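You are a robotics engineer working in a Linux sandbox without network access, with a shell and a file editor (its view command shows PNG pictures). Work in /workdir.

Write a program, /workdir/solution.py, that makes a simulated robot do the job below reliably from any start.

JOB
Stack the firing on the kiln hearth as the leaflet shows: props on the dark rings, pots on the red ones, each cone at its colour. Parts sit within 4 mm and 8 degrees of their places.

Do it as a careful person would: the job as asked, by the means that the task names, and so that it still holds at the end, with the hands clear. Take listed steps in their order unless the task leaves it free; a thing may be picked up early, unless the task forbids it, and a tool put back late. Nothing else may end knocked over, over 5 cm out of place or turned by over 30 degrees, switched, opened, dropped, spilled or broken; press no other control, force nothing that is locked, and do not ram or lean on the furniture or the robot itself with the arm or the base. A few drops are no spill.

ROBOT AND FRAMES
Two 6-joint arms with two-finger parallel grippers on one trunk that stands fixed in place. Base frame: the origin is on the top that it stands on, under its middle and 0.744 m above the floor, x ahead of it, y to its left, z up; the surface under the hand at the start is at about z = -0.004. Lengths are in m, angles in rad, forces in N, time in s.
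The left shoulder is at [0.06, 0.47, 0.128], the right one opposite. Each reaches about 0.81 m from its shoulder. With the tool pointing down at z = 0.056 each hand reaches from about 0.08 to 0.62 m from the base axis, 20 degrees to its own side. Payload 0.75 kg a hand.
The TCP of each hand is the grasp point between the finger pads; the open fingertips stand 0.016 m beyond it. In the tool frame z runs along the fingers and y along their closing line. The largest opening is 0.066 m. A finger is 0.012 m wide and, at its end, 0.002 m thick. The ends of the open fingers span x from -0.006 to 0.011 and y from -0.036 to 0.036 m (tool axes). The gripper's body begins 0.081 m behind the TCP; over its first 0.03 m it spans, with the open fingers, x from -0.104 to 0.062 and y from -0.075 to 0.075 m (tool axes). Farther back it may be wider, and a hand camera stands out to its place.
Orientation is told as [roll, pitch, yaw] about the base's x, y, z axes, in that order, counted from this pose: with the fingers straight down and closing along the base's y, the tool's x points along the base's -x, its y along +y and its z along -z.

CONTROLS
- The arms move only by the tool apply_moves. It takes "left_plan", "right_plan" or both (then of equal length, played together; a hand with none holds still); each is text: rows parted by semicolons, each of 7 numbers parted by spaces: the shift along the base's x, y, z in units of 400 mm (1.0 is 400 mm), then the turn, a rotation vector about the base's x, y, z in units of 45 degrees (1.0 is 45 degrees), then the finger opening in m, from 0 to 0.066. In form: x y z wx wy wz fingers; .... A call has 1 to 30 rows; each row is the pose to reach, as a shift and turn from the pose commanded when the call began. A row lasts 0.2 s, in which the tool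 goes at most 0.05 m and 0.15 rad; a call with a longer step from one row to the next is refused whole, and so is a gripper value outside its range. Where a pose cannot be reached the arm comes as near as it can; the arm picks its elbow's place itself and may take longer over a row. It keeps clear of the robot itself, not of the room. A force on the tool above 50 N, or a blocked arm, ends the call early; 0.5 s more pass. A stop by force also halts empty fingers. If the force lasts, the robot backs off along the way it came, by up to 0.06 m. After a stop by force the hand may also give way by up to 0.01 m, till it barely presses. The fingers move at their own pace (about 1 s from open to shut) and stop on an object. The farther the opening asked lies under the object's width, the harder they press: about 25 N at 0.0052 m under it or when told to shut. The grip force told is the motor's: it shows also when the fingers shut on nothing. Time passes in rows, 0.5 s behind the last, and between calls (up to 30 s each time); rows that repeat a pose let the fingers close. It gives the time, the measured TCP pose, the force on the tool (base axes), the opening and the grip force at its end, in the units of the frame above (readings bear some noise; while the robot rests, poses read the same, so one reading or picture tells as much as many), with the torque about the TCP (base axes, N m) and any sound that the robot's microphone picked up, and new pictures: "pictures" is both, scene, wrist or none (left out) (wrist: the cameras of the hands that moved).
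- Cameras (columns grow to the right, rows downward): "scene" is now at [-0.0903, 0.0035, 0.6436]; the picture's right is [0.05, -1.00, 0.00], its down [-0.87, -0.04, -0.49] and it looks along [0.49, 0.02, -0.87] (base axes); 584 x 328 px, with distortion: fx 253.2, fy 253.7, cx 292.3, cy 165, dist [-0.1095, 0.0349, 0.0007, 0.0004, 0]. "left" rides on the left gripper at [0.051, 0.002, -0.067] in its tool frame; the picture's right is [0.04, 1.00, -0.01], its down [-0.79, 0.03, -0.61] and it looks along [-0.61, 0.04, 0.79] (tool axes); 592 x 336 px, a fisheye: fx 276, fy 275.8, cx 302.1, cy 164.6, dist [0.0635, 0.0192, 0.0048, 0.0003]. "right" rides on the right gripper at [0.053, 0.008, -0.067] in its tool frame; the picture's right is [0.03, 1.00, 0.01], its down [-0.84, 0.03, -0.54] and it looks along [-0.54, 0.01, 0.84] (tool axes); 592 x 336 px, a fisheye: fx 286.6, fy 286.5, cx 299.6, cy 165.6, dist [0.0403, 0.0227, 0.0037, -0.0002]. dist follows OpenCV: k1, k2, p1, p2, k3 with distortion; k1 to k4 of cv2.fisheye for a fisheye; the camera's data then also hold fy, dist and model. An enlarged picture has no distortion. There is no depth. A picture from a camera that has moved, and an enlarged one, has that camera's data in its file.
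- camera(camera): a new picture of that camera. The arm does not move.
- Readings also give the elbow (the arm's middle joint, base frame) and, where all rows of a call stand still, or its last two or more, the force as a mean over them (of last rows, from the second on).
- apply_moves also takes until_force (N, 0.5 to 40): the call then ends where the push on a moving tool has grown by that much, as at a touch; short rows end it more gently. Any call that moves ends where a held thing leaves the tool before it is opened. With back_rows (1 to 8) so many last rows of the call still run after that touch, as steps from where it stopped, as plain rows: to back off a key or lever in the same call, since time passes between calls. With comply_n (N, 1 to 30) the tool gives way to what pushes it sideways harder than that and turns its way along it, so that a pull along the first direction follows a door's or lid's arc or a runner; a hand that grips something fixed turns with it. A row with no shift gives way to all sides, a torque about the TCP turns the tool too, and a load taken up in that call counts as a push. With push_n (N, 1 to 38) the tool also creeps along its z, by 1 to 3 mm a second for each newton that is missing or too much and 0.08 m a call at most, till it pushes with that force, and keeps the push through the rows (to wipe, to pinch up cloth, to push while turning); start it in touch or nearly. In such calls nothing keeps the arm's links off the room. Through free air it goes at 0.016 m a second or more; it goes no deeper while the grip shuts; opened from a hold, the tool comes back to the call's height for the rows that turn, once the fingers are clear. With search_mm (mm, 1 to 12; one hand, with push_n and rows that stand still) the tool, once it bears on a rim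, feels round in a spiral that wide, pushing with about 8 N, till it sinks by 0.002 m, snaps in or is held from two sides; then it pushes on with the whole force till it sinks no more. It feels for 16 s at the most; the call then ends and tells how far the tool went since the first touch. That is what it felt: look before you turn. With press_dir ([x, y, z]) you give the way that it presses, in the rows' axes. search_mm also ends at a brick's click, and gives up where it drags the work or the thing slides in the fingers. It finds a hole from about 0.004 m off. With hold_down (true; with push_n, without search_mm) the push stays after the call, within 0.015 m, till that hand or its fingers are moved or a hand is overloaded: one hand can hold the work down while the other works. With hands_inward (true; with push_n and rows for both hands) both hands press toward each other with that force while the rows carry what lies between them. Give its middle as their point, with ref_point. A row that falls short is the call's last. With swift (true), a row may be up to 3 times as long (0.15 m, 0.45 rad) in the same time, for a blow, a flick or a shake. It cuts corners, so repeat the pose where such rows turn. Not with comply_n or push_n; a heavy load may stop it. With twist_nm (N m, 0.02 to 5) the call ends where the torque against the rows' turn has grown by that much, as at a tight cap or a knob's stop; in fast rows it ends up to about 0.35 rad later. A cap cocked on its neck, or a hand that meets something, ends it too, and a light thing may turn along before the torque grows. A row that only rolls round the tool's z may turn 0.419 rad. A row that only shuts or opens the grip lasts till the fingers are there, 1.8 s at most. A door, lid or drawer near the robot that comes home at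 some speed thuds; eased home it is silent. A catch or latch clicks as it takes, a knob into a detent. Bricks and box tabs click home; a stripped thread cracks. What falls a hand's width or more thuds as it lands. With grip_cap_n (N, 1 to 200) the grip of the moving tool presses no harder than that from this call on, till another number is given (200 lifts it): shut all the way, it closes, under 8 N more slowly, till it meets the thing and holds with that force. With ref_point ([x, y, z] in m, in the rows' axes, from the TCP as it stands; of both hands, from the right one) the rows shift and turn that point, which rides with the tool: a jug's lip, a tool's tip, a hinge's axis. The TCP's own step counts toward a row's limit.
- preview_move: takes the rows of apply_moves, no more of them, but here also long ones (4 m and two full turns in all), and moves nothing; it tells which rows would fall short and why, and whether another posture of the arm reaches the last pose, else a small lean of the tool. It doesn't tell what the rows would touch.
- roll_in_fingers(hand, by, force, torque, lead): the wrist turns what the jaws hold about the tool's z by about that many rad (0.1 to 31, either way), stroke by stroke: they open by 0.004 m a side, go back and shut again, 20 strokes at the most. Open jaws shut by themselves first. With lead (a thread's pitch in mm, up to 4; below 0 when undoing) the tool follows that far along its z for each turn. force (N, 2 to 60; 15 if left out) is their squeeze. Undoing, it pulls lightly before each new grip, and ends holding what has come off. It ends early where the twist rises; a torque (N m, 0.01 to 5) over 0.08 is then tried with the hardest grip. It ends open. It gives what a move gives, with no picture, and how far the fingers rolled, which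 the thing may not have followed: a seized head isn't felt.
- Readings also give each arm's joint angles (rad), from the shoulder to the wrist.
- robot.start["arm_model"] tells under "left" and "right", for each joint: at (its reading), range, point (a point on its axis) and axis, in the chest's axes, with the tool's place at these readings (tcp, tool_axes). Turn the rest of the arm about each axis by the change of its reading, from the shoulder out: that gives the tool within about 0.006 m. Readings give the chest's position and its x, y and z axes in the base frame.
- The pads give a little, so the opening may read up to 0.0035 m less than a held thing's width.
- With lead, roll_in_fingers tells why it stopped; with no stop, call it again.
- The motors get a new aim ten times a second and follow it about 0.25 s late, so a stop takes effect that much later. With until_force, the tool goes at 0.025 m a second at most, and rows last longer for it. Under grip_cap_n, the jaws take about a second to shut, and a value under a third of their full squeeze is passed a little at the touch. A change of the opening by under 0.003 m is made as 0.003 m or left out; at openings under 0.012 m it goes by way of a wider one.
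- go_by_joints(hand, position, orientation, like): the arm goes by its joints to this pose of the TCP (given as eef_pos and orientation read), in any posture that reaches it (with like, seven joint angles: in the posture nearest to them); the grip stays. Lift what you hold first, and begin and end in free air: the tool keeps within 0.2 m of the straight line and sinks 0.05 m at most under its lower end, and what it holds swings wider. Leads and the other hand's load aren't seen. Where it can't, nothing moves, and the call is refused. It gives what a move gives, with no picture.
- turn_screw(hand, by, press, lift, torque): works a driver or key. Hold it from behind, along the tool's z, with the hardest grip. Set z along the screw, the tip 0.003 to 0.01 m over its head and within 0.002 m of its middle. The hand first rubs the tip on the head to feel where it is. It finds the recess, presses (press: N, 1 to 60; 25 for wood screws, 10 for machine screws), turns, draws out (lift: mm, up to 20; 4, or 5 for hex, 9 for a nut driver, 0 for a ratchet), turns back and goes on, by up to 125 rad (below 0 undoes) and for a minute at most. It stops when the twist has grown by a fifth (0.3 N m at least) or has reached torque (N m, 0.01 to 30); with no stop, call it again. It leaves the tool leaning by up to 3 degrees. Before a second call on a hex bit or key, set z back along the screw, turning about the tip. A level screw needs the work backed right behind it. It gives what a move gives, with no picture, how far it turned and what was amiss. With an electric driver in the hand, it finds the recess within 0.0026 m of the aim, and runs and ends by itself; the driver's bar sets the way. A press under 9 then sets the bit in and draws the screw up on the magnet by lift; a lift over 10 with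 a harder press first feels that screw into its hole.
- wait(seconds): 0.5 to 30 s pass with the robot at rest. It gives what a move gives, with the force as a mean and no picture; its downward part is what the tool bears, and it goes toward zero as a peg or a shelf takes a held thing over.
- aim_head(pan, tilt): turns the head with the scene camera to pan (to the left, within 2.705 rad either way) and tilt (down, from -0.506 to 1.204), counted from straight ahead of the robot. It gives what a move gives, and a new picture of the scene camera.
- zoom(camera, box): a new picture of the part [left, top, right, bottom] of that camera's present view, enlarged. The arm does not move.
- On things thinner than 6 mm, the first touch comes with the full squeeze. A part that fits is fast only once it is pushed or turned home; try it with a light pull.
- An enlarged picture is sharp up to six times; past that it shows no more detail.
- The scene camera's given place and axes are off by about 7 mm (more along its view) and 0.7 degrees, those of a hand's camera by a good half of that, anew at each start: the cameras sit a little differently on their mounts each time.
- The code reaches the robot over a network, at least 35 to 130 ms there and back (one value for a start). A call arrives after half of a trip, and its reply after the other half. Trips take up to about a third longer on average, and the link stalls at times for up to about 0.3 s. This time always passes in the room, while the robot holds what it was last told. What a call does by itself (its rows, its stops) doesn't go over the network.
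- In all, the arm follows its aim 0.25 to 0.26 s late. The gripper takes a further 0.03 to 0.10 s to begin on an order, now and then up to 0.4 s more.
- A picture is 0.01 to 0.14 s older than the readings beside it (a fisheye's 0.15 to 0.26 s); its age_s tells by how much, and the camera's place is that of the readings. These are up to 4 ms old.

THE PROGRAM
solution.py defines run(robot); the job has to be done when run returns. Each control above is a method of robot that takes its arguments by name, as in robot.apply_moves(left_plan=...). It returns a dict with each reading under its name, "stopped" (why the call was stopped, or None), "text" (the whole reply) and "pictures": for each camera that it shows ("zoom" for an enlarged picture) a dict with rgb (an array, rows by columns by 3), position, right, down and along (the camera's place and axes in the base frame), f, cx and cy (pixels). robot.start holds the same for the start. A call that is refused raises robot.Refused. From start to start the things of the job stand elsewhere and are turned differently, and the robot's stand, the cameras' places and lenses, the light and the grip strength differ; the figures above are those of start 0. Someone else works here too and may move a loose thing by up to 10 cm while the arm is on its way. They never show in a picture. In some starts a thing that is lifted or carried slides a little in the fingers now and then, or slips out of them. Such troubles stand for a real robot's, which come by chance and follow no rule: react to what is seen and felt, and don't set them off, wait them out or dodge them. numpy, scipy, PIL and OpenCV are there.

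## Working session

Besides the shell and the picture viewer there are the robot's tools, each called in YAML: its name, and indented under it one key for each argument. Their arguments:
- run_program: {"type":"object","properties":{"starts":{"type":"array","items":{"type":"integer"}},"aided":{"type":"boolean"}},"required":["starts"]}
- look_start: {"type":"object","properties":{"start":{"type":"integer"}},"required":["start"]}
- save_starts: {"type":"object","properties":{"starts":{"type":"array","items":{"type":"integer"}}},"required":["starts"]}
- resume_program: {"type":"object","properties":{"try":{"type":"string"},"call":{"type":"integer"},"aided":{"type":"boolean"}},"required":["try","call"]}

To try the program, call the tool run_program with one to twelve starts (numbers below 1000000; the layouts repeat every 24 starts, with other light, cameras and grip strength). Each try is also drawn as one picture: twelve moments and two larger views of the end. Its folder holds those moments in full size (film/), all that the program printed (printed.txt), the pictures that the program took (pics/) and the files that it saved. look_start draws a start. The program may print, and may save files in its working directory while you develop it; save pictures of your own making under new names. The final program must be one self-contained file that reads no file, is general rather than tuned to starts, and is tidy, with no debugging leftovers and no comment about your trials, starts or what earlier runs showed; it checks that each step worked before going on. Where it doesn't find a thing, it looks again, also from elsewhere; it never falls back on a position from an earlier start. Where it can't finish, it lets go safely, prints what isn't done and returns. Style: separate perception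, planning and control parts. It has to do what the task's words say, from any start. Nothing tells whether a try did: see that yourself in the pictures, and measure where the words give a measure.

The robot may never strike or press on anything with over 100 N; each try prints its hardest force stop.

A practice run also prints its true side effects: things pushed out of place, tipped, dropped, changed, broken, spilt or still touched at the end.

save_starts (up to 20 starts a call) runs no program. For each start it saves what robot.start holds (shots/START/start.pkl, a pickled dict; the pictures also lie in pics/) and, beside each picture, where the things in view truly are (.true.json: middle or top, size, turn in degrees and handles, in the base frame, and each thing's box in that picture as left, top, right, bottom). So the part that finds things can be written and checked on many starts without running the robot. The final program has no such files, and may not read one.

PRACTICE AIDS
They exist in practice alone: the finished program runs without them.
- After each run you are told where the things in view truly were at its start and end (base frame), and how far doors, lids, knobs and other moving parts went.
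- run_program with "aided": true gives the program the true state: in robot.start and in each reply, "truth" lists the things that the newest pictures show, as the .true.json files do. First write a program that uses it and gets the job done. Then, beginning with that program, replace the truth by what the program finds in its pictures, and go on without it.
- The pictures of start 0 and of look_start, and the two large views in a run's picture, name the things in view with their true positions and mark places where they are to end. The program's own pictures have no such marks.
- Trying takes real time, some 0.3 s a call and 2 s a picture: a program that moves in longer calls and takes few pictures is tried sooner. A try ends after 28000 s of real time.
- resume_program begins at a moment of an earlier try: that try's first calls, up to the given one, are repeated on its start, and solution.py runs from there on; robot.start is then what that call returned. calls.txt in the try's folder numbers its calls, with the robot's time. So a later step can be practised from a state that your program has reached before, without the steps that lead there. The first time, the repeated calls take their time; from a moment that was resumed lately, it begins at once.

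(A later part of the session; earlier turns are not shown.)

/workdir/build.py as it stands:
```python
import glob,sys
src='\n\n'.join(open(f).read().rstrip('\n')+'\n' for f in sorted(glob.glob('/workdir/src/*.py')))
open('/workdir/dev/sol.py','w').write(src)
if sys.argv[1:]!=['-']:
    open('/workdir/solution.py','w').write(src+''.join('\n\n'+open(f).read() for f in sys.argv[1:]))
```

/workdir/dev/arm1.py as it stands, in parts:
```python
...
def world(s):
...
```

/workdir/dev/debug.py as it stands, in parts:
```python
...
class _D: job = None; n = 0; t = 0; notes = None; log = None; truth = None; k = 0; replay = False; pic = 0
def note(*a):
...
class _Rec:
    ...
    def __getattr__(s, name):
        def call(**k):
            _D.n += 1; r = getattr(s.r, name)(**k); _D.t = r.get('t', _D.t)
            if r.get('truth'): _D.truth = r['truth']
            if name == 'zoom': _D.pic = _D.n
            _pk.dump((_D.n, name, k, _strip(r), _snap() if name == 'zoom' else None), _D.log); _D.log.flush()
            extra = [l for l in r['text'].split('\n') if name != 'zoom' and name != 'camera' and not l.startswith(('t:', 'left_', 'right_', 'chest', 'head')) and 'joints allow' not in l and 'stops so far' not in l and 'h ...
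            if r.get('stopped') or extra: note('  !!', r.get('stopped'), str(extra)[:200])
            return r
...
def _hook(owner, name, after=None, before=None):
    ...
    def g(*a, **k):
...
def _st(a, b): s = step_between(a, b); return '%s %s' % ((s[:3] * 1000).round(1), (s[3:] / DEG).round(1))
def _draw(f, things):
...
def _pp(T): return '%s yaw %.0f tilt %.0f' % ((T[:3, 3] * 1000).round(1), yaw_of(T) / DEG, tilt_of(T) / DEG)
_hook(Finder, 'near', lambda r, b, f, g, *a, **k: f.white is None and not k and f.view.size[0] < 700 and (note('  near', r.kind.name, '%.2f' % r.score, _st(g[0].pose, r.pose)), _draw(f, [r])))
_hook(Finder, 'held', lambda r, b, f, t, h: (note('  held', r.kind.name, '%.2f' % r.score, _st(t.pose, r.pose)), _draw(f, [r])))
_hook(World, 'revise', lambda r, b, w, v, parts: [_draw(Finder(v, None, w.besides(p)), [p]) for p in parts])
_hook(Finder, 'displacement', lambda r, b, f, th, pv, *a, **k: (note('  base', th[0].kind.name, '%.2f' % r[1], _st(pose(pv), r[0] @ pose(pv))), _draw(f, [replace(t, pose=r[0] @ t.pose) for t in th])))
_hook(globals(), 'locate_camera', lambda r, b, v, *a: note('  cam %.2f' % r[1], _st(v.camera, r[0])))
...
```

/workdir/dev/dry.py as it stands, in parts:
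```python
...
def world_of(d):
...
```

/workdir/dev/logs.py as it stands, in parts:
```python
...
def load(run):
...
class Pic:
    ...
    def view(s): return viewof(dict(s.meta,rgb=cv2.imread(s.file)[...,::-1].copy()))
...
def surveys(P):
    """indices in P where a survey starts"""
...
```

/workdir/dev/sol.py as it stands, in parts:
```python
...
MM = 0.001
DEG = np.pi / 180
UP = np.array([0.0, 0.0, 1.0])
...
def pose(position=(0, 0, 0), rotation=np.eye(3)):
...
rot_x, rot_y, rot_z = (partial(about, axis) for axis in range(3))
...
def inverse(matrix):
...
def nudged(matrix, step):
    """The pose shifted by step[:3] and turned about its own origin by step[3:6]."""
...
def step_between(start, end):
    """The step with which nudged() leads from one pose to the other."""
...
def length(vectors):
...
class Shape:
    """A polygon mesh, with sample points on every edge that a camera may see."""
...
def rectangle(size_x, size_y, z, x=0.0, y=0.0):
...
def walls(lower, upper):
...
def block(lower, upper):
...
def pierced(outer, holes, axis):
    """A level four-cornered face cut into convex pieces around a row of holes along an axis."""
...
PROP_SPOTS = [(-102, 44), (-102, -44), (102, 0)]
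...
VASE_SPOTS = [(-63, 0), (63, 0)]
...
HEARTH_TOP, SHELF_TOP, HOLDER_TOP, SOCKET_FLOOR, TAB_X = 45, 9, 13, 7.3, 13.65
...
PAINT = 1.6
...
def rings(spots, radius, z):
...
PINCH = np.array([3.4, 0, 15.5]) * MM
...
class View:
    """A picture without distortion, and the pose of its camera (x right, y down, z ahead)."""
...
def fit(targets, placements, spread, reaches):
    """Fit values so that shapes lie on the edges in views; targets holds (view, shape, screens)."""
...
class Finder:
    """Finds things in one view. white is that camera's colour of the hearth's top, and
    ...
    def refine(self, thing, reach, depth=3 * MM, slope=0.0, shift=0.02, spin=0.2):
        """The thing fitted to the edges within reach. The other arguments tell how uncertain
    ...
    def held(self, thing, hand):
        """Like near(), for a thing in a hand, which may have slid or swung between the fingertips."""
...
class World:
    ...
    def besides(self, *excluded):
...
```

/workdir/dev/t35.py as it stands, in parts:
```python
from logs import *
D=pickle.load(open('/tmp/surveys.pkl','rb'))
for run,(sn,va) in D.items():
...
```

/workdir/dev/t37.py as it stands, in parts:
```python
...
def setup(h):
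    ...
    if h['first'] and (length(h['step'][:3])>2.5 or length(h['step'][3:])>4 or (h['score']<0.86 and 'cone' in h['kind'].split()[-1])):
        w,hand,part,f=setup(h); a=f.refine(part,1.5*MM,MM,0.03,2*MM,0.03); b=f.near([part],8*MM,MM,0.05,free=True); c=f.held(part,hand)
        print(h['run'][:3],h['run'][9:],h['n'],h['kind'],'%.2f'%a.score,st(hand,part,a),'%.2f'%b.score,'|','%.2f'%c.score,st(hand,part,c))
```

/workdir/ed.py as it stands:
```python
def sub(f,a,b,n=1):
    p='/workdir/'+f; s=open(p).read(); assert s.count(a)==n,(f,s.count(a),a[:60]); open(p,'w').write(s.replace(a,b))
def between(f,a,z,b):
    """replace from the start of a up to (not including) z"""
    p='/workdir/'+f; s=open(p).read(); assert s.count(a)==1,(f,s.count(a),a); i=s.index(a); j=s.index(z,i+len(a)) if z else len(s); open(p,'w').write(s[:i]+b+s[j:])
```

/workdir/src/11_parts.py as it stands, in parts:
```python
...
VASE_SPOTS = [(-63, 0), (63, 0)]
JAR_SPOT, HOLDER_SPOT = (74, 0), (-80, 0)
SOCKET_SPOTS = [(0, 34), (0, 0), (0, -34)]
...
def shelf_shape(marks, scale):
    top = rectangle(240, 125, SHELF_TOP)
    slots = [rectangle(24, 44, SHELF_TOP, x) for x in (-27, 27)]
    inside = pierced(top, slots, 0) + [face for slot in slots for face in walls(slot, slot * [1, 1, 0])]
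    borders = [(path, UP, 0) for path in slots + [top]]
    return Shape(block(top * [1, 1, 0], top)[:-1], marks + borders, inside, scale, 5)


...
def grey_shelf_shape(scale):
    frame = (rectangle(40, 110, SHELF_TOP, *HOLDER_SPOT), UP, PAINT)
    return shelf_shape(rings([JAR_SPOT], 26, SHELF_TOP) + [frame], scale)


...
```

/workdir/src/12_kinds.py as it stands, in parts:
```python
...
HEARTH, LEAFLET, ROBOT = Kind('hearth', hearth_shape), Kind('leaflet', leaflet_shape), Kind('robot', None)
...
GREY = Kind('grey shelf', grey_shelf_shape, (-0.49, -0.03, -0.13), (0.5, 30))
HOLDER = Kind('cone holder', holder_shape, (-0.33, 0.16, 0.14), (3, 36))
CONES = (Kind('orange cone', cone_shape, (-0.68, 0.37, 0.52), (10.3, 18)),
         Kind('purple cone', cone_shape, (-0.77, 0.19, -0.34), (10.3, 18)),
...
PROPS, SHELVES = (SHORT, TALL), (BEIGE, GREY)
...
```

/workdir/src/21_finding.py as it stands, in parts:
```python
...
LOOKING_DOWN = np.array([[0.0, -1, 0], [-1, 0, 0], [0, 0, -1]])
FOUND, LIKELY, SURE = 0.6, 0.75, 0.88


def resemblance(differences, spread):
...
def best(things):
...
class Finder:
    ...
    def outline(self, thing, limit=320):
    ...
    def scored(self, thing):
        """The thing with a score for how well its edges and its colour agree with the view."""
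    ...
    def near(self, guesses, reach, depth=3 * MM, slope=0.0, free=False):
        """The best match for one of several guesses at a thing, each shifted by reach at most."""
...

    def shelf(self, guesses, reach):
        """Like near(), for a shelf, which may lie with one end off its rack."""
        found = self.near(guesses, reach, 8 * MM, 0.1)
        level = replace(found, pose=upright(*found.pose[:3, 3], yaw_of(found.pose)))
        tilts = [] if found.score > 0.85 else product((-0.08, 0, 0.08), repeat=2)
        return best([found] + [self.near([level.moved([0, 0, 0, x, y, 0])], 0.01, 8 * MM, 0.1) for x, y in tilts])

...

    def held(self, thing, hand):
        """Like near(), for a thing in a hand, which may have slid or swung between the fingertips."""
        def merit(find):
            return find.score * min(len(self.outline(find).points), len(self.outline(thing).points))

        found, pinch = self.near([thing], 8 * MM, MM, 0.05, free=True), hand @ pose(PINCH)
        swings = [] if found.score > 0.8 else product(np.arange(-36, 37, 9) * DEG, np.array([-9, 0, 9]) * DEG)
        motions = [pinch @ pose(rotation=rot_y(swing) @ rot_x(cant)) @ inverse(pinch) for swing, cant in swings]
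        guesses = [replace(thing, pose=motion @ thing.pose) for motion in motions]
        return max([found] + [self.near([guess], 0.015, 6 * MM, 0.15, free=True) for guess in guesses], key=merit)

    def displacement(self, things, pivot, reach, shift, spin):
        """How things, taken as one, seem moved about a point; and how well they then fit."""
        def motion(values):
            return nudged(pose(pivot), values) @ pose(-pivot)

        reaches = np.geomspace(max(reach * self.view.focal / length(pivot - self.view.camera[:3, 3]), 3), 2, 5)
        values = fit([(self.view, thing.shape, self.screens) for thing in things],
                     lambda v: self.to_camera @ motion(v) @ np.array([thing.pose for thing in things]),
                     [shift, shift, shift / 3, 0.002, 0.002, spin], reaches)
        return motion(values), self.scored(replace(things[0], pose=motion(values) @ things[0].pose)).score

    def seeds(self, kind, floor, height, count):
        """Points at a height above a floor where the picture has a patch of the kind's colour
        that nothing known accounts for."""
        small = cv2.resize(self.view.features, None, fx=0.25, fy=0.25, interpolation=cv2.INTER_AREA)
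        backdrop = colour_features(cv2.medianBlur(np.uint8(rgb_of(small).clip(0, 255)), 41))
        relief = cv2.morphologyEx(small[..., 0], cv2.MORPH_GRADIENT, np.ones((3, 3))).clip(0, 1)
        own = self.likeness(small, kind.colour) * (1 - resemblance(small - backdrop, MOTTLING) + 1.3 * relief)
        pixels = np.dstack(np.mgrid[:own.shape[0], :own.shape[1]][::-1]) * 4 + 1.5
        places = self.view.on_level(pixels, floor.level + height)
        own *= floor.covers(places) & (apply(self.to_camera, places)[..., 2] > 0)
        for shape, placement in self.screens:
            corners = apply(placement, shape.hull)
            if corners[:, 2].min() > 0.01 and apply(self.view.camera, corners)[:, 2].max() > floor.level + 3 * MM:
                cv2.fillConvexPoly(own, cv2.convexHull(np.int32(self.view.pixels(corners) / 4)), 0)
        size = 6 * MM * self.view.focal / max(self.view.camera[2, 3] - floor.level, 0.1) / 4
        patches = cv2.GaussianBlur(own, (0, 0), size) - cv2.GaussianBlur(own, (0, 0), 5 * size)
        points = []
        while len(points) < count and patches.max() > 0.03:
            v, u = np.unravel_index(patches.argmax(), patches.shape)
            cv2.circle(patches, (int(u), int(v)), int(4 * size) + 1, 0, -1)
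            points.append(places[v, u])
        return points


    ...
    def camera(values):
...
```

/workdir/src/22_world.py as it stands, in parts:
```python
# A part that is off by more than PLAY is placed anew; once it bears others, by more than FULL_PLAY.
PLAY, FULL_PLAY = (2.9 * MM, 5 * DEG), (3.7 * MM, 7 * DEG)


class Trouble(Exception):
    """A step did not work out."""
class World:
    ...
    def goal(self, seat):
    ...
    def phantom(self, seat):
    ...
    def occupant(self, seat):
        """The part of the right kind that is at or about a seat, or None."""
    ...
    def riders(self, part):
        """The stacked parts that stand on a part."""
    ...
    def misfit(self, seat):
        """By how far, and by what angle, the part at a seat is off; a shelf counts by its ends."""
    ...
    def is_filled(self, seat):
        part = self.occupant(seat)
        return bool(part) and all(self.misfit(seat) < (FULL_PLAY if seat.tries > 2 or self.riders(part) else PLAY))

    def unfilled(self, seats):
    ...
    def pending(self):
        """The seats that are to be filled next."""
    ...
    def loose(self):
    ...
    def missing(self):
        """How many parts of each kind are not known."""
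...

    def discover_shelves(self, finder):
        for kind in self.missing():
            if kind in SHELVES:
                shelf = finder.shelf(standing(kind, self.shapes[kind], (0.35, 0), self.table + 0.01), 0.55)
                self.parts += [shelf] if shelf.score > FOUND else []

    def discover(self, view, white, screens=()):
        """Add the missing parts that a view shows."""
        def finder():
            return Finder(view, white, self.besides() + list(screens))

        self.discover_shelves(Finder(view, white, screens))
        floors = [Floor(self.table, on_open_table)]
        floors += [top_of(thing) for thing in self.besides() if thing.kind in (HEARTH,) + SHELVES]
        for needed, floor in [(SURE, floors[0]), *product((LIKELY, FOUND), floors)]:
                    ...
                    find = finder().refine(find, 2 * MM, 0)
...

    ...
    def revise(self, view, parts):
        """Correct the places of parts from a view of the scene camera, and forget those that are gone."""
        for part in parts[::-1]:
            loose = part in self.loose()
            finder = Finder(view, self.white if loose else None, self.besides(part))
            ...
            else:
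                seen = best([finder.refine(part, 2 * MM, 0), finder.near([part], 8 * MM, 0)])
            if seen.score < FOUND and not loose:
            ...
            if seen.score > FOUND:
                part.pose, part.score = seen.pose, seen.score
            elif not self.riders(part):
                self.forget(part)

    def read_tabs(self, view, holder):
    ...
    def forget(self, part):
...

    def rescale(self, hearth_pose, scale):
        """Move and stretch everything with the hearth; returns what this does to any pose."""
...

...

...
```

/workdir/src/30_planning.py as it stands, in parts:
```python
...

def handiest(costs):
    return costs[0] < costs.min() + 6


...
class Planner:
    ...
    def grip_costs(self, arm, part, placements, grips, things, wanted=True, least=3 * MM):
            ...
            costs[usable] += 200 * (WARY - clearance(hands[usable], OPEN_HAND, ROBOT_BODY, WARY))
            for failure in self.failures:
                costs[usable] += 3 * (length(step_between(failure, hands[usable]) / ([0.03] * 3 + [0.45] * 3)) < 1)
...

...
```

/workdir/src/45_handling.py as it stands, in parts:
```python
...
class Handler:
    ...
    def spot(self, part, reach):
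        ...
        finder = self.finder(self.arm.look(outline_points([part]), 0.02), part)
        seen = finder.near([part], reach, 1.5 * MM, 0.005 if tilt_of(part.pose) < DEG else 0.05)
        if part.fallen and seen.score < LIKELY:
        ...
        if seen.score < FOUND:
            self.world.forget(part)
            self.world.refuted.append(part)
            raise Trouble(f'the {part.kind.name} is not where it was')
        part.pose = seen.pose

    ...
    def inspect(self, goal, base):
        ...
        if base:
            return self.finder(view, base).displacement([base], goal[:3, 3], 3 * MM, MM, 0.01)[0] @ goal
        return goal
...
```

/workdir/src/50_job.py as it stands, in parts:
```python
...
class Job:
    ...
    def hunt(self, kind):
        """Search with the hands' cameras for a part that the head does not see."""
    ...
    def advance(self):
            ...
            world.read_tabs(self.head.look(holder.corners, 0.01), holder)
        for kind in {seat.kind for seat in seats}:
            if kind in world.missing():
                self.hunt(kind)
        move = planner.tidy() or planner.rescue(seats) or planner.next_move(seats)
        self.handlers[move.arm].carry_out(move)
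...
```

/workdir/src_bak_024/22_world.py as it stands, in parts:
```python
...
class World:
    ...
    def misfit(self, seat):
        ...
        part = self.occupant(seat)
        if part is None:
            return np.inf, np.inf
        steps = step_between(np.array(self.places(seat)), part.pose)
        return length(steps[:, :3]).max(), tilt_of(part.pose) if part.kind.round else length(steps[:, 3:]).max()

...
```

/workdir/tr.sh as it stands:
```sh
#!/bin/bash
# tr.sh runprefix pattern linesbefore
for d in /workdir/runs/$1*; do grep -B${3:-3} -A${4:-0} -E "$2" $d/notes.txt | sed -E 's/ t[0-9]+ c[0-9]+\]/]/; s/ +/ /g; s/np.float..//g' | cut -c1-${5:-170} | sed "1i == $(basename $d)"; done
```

```bash
cd /workdir/dev && cat > t40.py <<'E'
from t37 import *
import sol
D=pickle.load(open('/tmp/surveys.pkl','rb'))
def make(kind,scale,L,W,ch,fx,jx,sl):
    top = rectangle(L, W, SHELF_TOP); slots = [rectangle(24.2, sl, SHELF_TOP, x) for x in (-26.95, 26.95)]
    marks = rings([(jx,0)], 26, SHELF_TOP) + [(rectangle(40.3, 110, SHELF_TOP, fx,0), UP, PAINT)] if kind[0]=='g' else rings(PROP_SPOTS, 14.6, SHELF_TOP) + rings(VASE_SPOTS, 20, SHELF_TOP)
    inside = pierced(top, slots, 0) + [face for slot in slots for face in walls(slot, slot * [1, 1, 0])]
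    borders = [(path, UP, 0) for path in slots + [top]]
    return Shape(block(top * [1, 1, 0]+ch*UP, top)[:-1], marks + borders, inside, scale, 5)
V=[]
for h in H:
    if 'shelf' in h['kind'] and h['first'] and h['score']>0.7:
        w,hand,part,f=setup(h); V.append(('hand',w.scale,f,f.held(part,hand)))
for run,(sn,va) in list(D.items())[::2]:
    w=world_of(sn); v=View(*va)
    for p in w.parts[:2]: V.append(('head',w.scale,Finder(v,None,w.besides(p)),p))
for var in [(240,125,0,-80,74,44),(238.6,125,0,-80.2,74.3,44),(238.6,124.2,0,-80.2,74.3,44),(238.6,123.6,0,-80.2,74.3,44),(239,124,0,-80.2,74.3,44),(239,124,0.5,-80,74,44),(238.2,123.6,0,-80,74,44),(238.6,123.6,0.7,-80,74,44)]:
    R={}
    for cam,sc,f,p in V:
        q=f.refine(replace(p,shape=make(p.kind.name,sc,*var)),1.5*MM,MM if cam=='hand' else 3*MM,0.02); R.setdefault((cam,p.kind.name[0]),[]).append(q.score)
    print(var,{k:round(float(np.mean(x)),3) for k,x in sorted(R.items())})
E
python3 t40.py
```

```text
Traceback (most recent call last):
  File "/workdir/dev/t40.py", line 20, in <module>
    q=f.refine(replace(p,shape=make(p.kind.name,sc,*var)),1.5*MM,MM if cam=='hand' else 3*MM,0.02); R.setdefault((cam,p.kind.name[0]),[]).append(q.score)
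                               ~~~~^^^^^^^^^^^^^^^^^^^^^
  File "/workdir/dev/t40.py", line 6, in make
    marks = rings([(jx,0)], 26, SHELF_TOP) + [(rectangle(40.3, 110, SHELF_TOP, fx,0), UP, PAINT)] if kind[0]=='g' else rings(PROP_SPOTS, 14.6, SHELF_TOP) + rings(VASE_SPOTS, 20, SHELF_TOP)
                                                                                                                       ~~~~~^^^^^^^^^^^^^^^^^^^^^^^^^^^^^
TypeError: rings() takes 2 positional arguments but 3 were given
```

```bash
cd /workdir/dev && grep -n "def rings" *.py ../src/*.py; sed -i 's/\brings(/sol.rings(/g' t40.py; python3 t40.py
```

```text
geo.py:17:def rings(g,z): return [(circle(g['pr'],z,x,y),UP,1.6) for x,y in((g['px2'],0),(-g['px'],g['py']),(-g['px'],-g['py']))]
sol.py:242:def rings(spots, radius, z):
../src/11_parts.py:14:def rings(spots, radius, z):
(240, 125, 0, -80, 74, 44) {('hand', 'b'): 0.828, ('hand', 'g'): 0.818, ('head', 'b'): 0.965, ('head', 'g'): 0.954}
(238.6, 125, 0, -80.2, 74.3, 44) {('hand', 'b'): 0.883, ('hand', 'g'): 0.892, ('head', 'b'): 0.963, ('head', 'g'): 0.939}
(238.6, 124.2, 0, -80.2, 74.3, 44) {('hand', 'b'): 0.924, ('hand', 'g'): 0.876, ('head', 'b'): 0.948, ('head', 'g'): 0.934}
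(238.6, 123.6, 0, -80.2, 74.3, 44) {('hand', 'b'): 0.878, ('hand', 'g'): 0.784, ('head', 'b'): 0.938, ('head', 'g'): 0.911}
(239, 124, 0, -80.2, 74.3, 44) {('hand', 'b'): 0.89, ('hand', 'g'): 0.83, ('head', 'b'): 0.952, ('head', 'g'): 0.941}
(239, 124, 0.5, -80, 74, 44) {('hand', 'b'): 0.882, ('hand', 'g'): 0.829, ('head', 'b'): 0.953, ('head', 'g'): 0.935}
(238.2, 123.6, 0, -80, 74, 44) {('hand', 'b'): 0.884, ('hand', 'g'): 0.796, ('head', 'b'): 0.929, ('head', 'g'): 0.922}
(238.6, 123.6, 0.7, -80, 74, 44) {('hand', 'b'): 0.867, ('hand', 'g'): 0.779, ('head', 'b'): 0.928, ('head', 'g'): 0.91}
```

```bash
cd /workdir && cat > /tmp/e13.py <<'E'
import sys; sys.path.insert(0,'/workdir')
from ed import *
sub('src/11_parts.py',"JAR_SPOT, HOLDER_SPOT = (74, 0), (-80, 0)","JAR_SPOT, HOLDER_SPOT = (74.3, 0), (-80.2, 0)")
sub('src/11_parts.py',"top = rectangle(240, 125, SHELF_TOP)\n    slots = [rectangle(24, 44,","top = rectangle(238.7, 124.6, SHELF_TOP)\n    slots = [rectangle(24.2, 44,")
sub('src/11_parts.py',"rectangle(40, 110, SHELF_TOP","rectangle(40.3, 110, SHELF_TOP")
sub('src/12_kinds.py',"(3, 36))","(6, 36))")
sub('src/12_kinds.py',"(10.3, 18)","(11, 18)",3)
between('src/21_finding.py',"    def held(self, thing, hand):","    def seeds(",'''    def held(self, thing, hand):
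        """Like again(), for a thing in a hand, which may have slid or swung between the fingertips."""
        def merit(find):
            slip = step_between(pose(), inverse(pinch) @ find.pose @ inverse(thing.pose) @ pinch)
            shown = min(len(self.outline(find).points) / max(len(self.outline(thing).points), 1), 1)
            return find.score * shown - 0.04 * min(length(slip / USUAL_SLIP), 4)

        def slipped(slide, swing=0.0, cant=0.0):
            motion = pinch @ pose(slide * MM * UP, rot_y(swing * DEG) @ rot_x(cant * DEG)) @ inverse(pinch)
            return [replace(thing, pose=motion @ thing.pose)]

        pinch = hand @ pose(PINCH)
        finds = [self.refine(thing, 1.5 * MM, MM, 0.05)]
        if best(finds).score < 0.92:
            finds += [self.near(slipped(slide), 6 * MM, MM, 0.05, free=True) for slide in (-5, -2, 0, 3, 7)]
        if best(finds).score < 0.8:
            finds += [self.near(slipped(0, *angles), 0.015, 6 * MM, 0.15, free=True)
                      for angles in product(range(-36, 37, 9), (-9, 0, 9))]
        return max(finds, key=merit)

    def displacement(self, thing, pivot):
        """How a thing seems moved, going by its edges about a point; and how well it then fits."""
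        def fitted(start):
            def motion(values):
                return nudged(pose(pivot), values) @ pose(-pivot) @ start

            reaches = np.geomspace(3 * MM * self.view.focal / length(pivot - self.view.camera[:3, 3]), 2, 5)
            values = fit([(self.view, thing.shape, self.screens)], lambda v: [self.to_camera @ motion(v) @ thing.pose],
                         [MM, MM, MM / 3, 0.002, 0.002, 0.01], reaches)
            return motion(values), self.scored(replace(thing, pose=motion(values) @ thing.pose)).score

        slight = fitted(pose())
        if slight[1] > LIKELY or thing.kind is HEARTH:
            return slight
        great = fitted(self.near([thing], 0.01, 0).pose @ inverse(thing.pose))
        return great if great[1] > max(slight[1] + 0.15, FOUND) else slight

''')
sub('src/21_finding.py',"    def shelf(self, guesses, reach):",'''    def again(self, thing, reach, depth, slope=0.0):
        """Like near(), for a thing that is most likely still where it was."""
        return best([self.refine(thing, 2 * MM, depth, slope), self.near([thing], reach, depth, slope)])

    def shelf(self, guesses, reach):''')
sub('src/21_finding.py',"FOUND, LIKELY, SURE = 0.6, 0.75, 0.88\n","FOUND, LIKELY, SURE = 0.6, 0.75, 0.88\nUSUAL_SLIP = np.array([4 * MM, MM, 5 * MM, 3 * DEG, 10 * DEG, 3 * DEG])\n")
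sub('src/22_world.py',"seen = best([finder.refine(part, 2 * MM, 0), finder.near([part], 8 * MM, 0)])","seen = finder.again(part, 8 * MM, 0)")
sub('src/45_handling.py',"seen = finder.near([part], reach, 1.5 * MM,","seen = finder.again(part, reach, 1.5 * MM,")
sub('src/45_handling.py',"displacement([base], goal[:3, 3], 3 * MM, MM, 0.01)[0] @ goal","displacement(base, goal[:3, 3])[0] @ goal")
sub('src/45_handling.py',"""            self.world.forget(part)
            self.world.refuted.append(part)
""","""            self.world.refute(part)
""")
sub('src/22_world.py',"    def rescale(self",'''    def refute(self, part):
        """Note that a hand's camera has not found a part; one in the stack is left for the head to judge."""
        if part in self.loose():
            self.forget(part)
            self.refuted.append(part)

    def rescale(self''')
sub('src/22_world.py',"    def discover_shelves(self, finder):",'''    def discover_seated(self, view, white, screens):
        for seat in self.seats:
            if seat.kind in self.missing() and seat in self.pending() and not self.occupant(seat):
                find = Finder(view, white, self.besides() + screens).again(self.phantom(seat), 0.015, 0)
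                self.parts += [find] if find.score > LIKELY else []

    def discover_shelves(self, finder):''')
sub('src/22_world.py',"        self.discover_shelves(Finder(view, white, screens))\n","        self.discover_seated(view, white, list(screens))\n        self.discover_shelves(Finder(view, white, screens))\n")
sub('src/50_job.py',"""        for kind in {seat.kind for seat in seats}:
            if kind in world.missing():
                self.hunt(kind)
""","""        for kind in SHELVES + tuple({seat.kind for seat in seats}):
            if kind in world.missing():
                self.hunt(kind)
            if kind in world.missing() and kind in SHELVES:
                raise Trouble(f'the {kind.name} is not to be found, and may be in the way')
""")
sub('src/30_planning.py',"""            for failure in self.failures:""","""            costs[usable] += 12 * (part.kind in SHELVES) * camera_dip(hands[usable]) ** 2
            for failure in self.failures:""")
sub('src/30_planning.py',"def handiest(costs):",'''def camera_dip(hands):
    """How far hands lean toward the side of their camera, which then sees flat things edge on."""
    return np.maximum(-hands[:, 2, 0], 0)


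def handiest(costs):''')
sub('dev/debug.py',"""lambda r, b, f, th, pv, *a, **k: (note('  base', th[0].kind.name, '%.2f' % r[1], _st(pose(pv), r[0] @ pose(pv))), _draw(f, [replace(t, pose=r[0] @ t.pose) for t in th])))""","""lambda r, b, f, t, pv: (note('  base', t.kind.name, '%.2f' % r[1], _st(pose(pv), r[0] @ pose(pv))), _draw(f, [replace(t, pose=r[0] @ t.pose)])))""")
between('dev/debug.py',"_hook(Finder, 'near',","_hook(Finder, 'held'","""_hook(Finder, 'again', lambda r, b, f, g, reach, depth, *a: depth and (note('  near', r.kind.name, '%.2f' % r.score, _st(g.pose, r.pose)), _draw(f, [r])))\n""")
E
python3 /tmp/e13.py; python3 build.py -; grep -n "displacement" src/*.py dev/debug.py | cut -c1-150; sed -n '60,200p' dev/debug.py | cut -c1-260; cd dev; sed -i 's/a=f.refine(part,1.5\*MM,MM,0.03,2\*MM,0.03); b=f.near(\[part\],8\*MM,MM,0.05,free=True); //; s/.%.2f.%a.score,st(hand,part,a),.%.2f.%b.score,/h["score"],/' t37.py; time python3 t37.py
```

```text
src/21_finding.py:189:    def displacement(self, thing, pivot):
src/45_handling.py:84:            return self.finder(view, base).displacement(base, goal[:3, 3])[0] @ goal
dev/debug.py:49:_hook(Finder, 'displacement', lambda r, b, f, t, pv: (note('  base', t.kind.name, '%.2f' % r[1], _st(pose(pv), r[0] @ pose(pv))), _dra
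def _shift(r, b, a, o):
    p, t, w = _D.st[0]; e = t - apply(a.hand, p); _D.st.append('%.1f/%.1f' % (e @ w * 1000, 1000 * length(e - e @ w * w)))
_hook(Arm, 'shift', _shift)
_hook(Arm, 'steer', lambda r, b, *a: note('  steer', *_D.st[1:]), _steer0)
_hook(Arm, 'spread', lambda r, b, a, o: note('  spread %.1f -> %.1f force %.0f' % (o * 1000, a.gap * 1000, a.state[a.name + '_grip_force']), _st(b, a.hand)), lambda a, o: a.hand)
_hook(Handler, 'carry_out', None, lambda j, m: note('MOVE', m.part.kind.name, m.arm.name, 'seat' if m.seat else 'PUSH' if m.pushing else 'ASIDE', 'cost %.1f' % m.cost, 'lean %.0f' % (np.arctan2(-m.grip[2, 0], -m.grip[2, 2]) / DEG), 'from', _pp(m.part.pose), 't
_hook(Job, 'review', lambda r, b, j, parts: note('REVIEW', *['%s %s %.2f %s;' % (p.kind.name, '' if p in j.world.parts else 'LOST', p.score, ''.join('%.1f/%.1f' % (j.world.misfit(s)[0] * 1000, j.world.misfit(s)[1] / DEG) for s in j.world.seats if j.world.occup
_hook(Handler, 'inspect', lambda r, b, h, g, base: setattr(_D, 'aim', r))
_hook(Handler, 'let_go', None, lambda h, g: setattr(_D, 'rel', (h.part, (h.arm.hand @ inverse(h.grip))[:3, 3], g[:3, 3], getattr(_D, 'aim', g)[:3, 3])))
_hook(Job, 'check', lambda r, b, j, m=None: m and hasattr(_D, 'rel') and _D.rel[0] is m and note('PUT', m.kind.name.split()[-1], int(m not in j.world.loose()), *['%.2f' % v for p in (_D.rel[1], _D.rel[3], m.pose[:3, 3]) for v in (p - _D.rel[2]) * 1000]))
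_hook(Job, 'take_stock', lambda r, b, j: note('STOCK missing', [k.name for k in j.world.missing()], 'new', [(p.kind.name, _pp(p.pose), round(p.score, 2)) for p in j.world.parts if p not in b]), lambda j: list(j.world.parts))
_hook(globals(), 'has_stirred', lambda r, b, t, *a: r and note('STIRRED', t.kind.name, _pp(t.pose)))
_hook(World, 'forget', lambda r, b, w, p: note('FORGET', p.kind.name, _pp(p.pose)))
_hook(World, 'read_tabs', lambda r, b, w, v, h: note('TABS', [s.kind.name for s in w.steps[-1]]))
_hook(Handler, 'scout', lambda r, b, h, hand: note('SCOUT', h.arm.name, _pp(hand), 'new', [(p.kind.name, _pp(p.pose), round(p.score, 2)) for p in h.world.parts if p not in b]), lambda h, hand: list(h.world.parts))
_hook(Job, '__init__', lambda r, b, j, robot: setattr(_D, 'job', j))
_hook(World, '__init__', lambda r, b, w, v: note('WORLD missing', [k.name for k in w.missing()]))
_hook(Trouble, '__init__', lambda r, b, t, m: note('TROUBLE', m))
_run = run
def run(robot):
    _D.notes = open('notes.txt', 'w'); _D.log = open('log.pkl', 'wb')
    try: _run(_Rec(robot))
    except Exception: note(_tb.format_exc()); print('CRASH', _tb.format_exc()[-300:])
    finally:
        _pk.dump((_D.n, 'end', {}, {}, _snap()), _D.log); _D.log.close(); note('END'); print('calls', _D.n, 'cpu %.0f' % _tm.process_time())
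021 31 147 cup 0.97 | 0.99 [ 0.1 -0.  -3.2 -0.1  3.  -0. ]
021 32 729 yellow cone 0.83 | 0.86 [-0.7 -0.   0.1  0.1 -0.2  0.2]
021 34 278 tall prop 1.0 | 1.00 [ 0.1 -0.4 -2.1  0.6 -0.2  0.2]
023 48 775 orange cone 0.83 | 0.79 [10.4  1.9  7.6 -1.  -2.7  5.6]
023 51 547 grey shelf 1.0 | 0.86 [-0.1  0.2 -0.5  0.2 -0.3  0.1]
023 51 595 jar 0.98 | 0.99 [-0.1  0.1 -3.4  0.1 -0.1 -0. ]
023 51 651 purple cone 0.98 | 0.97 [ 0.4  1.1 -0.5 -4.3  0.2 -2.1]
023 51 726 vase 0.93 | 0.83 [-0.3 -0.  -1.2  0.1 -1.1 -0.1]
023 51 892 vase 0.88 | 0.86 [ 1.   0.1 -2.5 -0.1  0.  -0.4]
023 57 587 cone holder 0.87 | 0.89 [-0.2 -0.1 -2.9  0.3 -0.1 -0.1]
023 57 677 orange cone 0.91 | 0.91 [  6.8   0.7  10.2  -2.2 -14.7   1.7]
025 72 178 cup 0.94 | 0.94 [ 0.6  0.  -5.8 -0.2 -1.1  0. ]
025 72 622 orange cone 0.96 | 0.99 [-0.  -0.1 -0.   1.5 -0.6  0.5]
025 75 95 short prop 0.98 | 0.98 [-1.2  0.  -2.3 -0.  -0.4  0. ]
025 77 116 short prop 0.64 | 0.61 [ 2.6 -1.4 10.  -1.  -1.2 -0. ]
032 107 147 cup 0.96 | 0.96 [-0.5  0.1 -3.  -0.1 -0.9  0. ]
032 107 222 cup 0.84 | 0.84 [-2.   0.3 -1.4 -0.6  0.6  0.3]
032 107 257 cup 0.96 | 0.96 [-1.9  0.3 -1.6 -1.5  0.5  0.5]
032 107 332 tall prop 0.93 | 0.93 [-1.3 -0.  -2.5  0.3 -0.5  0. ]
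033 122 287 beige shelf 0.86 | 0.96 [-0.8  0.   5.1  0.1  0.2  0.3]
033 152 514 grey shelf 0.83 | 0.87 [-2.4  0.3  2.  -0.4 -0.5 -0.4]
033 152 742 purple cone 0.72 | 0.95 [ 0.1  0.  -0.5  0.4  0.2 -0.3]
033 152 991 yellow cone 0.82 | 0.97 [-0.3  0.  -0.3 -0.1  0.   0.2]
033 152 1185 cone holder 0.9 | 0.91 [-1.1  0.  -2.7  0.4 -0.3 -0.1]
033 152 1244 jar 0.97 | 0.84 [-1.2 -0.4 -0.6  0.8 -2.1 -0.1]
033 152 1587 purple cone 0.76 | 0.92 [-0.5  0.  -0.6  0.3 -0.1 -0.2]
033 152 2332 purple cone 0.85 | 0.89 [ 0.6 -0.1 -0.5  0.1  0.9 -0.2]
033 171 865 beige shelf 0.86 | 0.88 [ 2.3 -0.9  2.9 13.3  0.4 -1.6]
033 80 316 tall prop 0.83 | 0.88 [ 0.8  0.1 -0.3 -0.2  0.7 -0.1]
033 96 521 cone holder 0.85 | 0.87 [ 0.2 -0.1  3.2  0.6 -0.2  0.3]
real	0m26.715s
user	0m26.639s
sys	0m0.158s
```

```bash
cd /workdir && cat > /tmp/e14.py <<'E'
import sys; sys.path.insert(0,'/workdir')
from ed import *
sub('src/21_finding.py',"if best(finds).score < 0.8:","if best(finds).score < 0.85:")
sub('src/22_world.py',"        for part in parts[::-1]:\n","        for part in [*filter(self.riders, parts), *reversed(parts)]:\n")
sub('src/22_world.py',"""                part.pose, part.score = seen.pose, seen.score
            elif not self.riders(part):
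                self.forget(part)
""","""                part.score = seen.score
                self.relocate(part, seen.pose @ inverse(part.pose))
            elif not self.riders(part):
                self.forget(part)

    def relocate(self, part, motion):
        for rider in self.riders(part):
            self.relocate(rider, motion)
        part.pose = motion @ part.pose
""")
sub('src/22_world.py',"""# A part that is off by more than PLAY is placed anew; once it bears others, by more than FULL_PLAY.
PLAY, FULL_PLAY = (2.9 * MM, 5 * DEG), (3.7 * MM, 7 * DEG)
""","""# How far off a part may be: at first, after several tries, and once it bears others.
PLAY, LATE_PLAY, FULL_PLAY = (2.9 * MM, 5 * DEG), (3.3 * MM, 6 * DEG), (3.8 * MM, 7 * DEG)
""")
sub('src/22_world.py',"""        return bool(part) and all(self.misfit(seat) < (FULL_PLAY if seat.tries > 2 or self.riders(part) else PLAY))
""","""        if part is None:
            return False
        return all(self.misfit(seat) < (FULL_PLAY if self.riders(part) else LATE_PLAY if seat.tries > 2 else PLAY))
""")
E
python3 /tmp/e14.py; python3 build.py -; ./tr.sh 033_start102 'TROUBLE' 3 0 220; ./tr.sh 033_start122 'TROUBLE' 7 0 260
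```

```text
== 033_start102
[432] spread 0.0 -> 30.4 force 33 [ 0.3 -0.2 -0.2] [ 0.1 -0. 0. ]
[433] glide 20mm [2.6 0.4 4.4] at [436. 415. 48.] gap 30.4
[434] !! stopped in row 6 (left hand): the held thing left the tool; the commanded pose is now the measured one ['stopped in row 6 (left hand): the held thing left the tool; the commanded pose is now the measured one']
[434] TROUBLE the left arm did not get there: stopped in row 6 (left hand): the held thing left the tool
--
[544] spread 0.0 -> 36.5 force 33 [ 0. -0.2 -0.5] [-0.1 -0.1 0.1]
[545] glide 20mm [-0.5 1.2 -5.5] at [153. 17. 29.] gap 36.5
[546] !! stopped in row 7 (left hand): the held thing left the tool; the commanded pose is now the measured one ['stopped in row 7 (left hand): the held thing left the tool; the commanded pose is now the measured one']
[546] TROUBLE the left arm did not get there: stopped in row 7 (left hand): the held thing left the tool
--
[604] glide 13mm [ 3.7 0.1 -1.6] at [ 479. -106. 45.] gap 33.7
[605] near lid 0.97 [ 0.2 0. -0.5] [-0. -0. -0.]
[610] steer 18.1/3.5 17.8/5.9 12.6/2.7 9.6/1.7 7.4/0.8 7.5/2.0
[610] TROUBLE the fingers do not get around the lid
== 033_start122
[138] steer 22.1/1.5 11.9/0.7 6.3/1.2 3.5/1.5 3.6/2.0 -4.7/4.3
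[139] glide 25mm [-1.6 1.1 -1. ] at [504. 7. 53.] gap 61.8
[140] near cup 1.00 [-1.1 0.8 0.8] [ 0. -0. 0.]
[141] steer 17.9/1.3 18.4/0.8
[142] glide 1mm [-0.6 -0.1 -1.5] at [504. 7. 54.] gap 61.8
[143] near cup 1.00 [ 0.3 0.2 -0.4] [ 0. -0. 0.]
[145] steer 18.7/1.2 21.9/3.7 20.2/6.7
[145] TROUBLE the fingers do not get around the cup
```

```bash
cd /workdir && python3 - <<'E'
from ed import *
sub('dev/debug.py',"            _D.n += 1; r =","            if _tm.process_time() > 900: raise RuntimeError('cpu cap')\n            _D.n += 1; r =")
E
python3 build.py dev/debug.py; df -h /workdir | tail -1
```

```text
/dev/vda        252G  6.7G   75G   9% /
```

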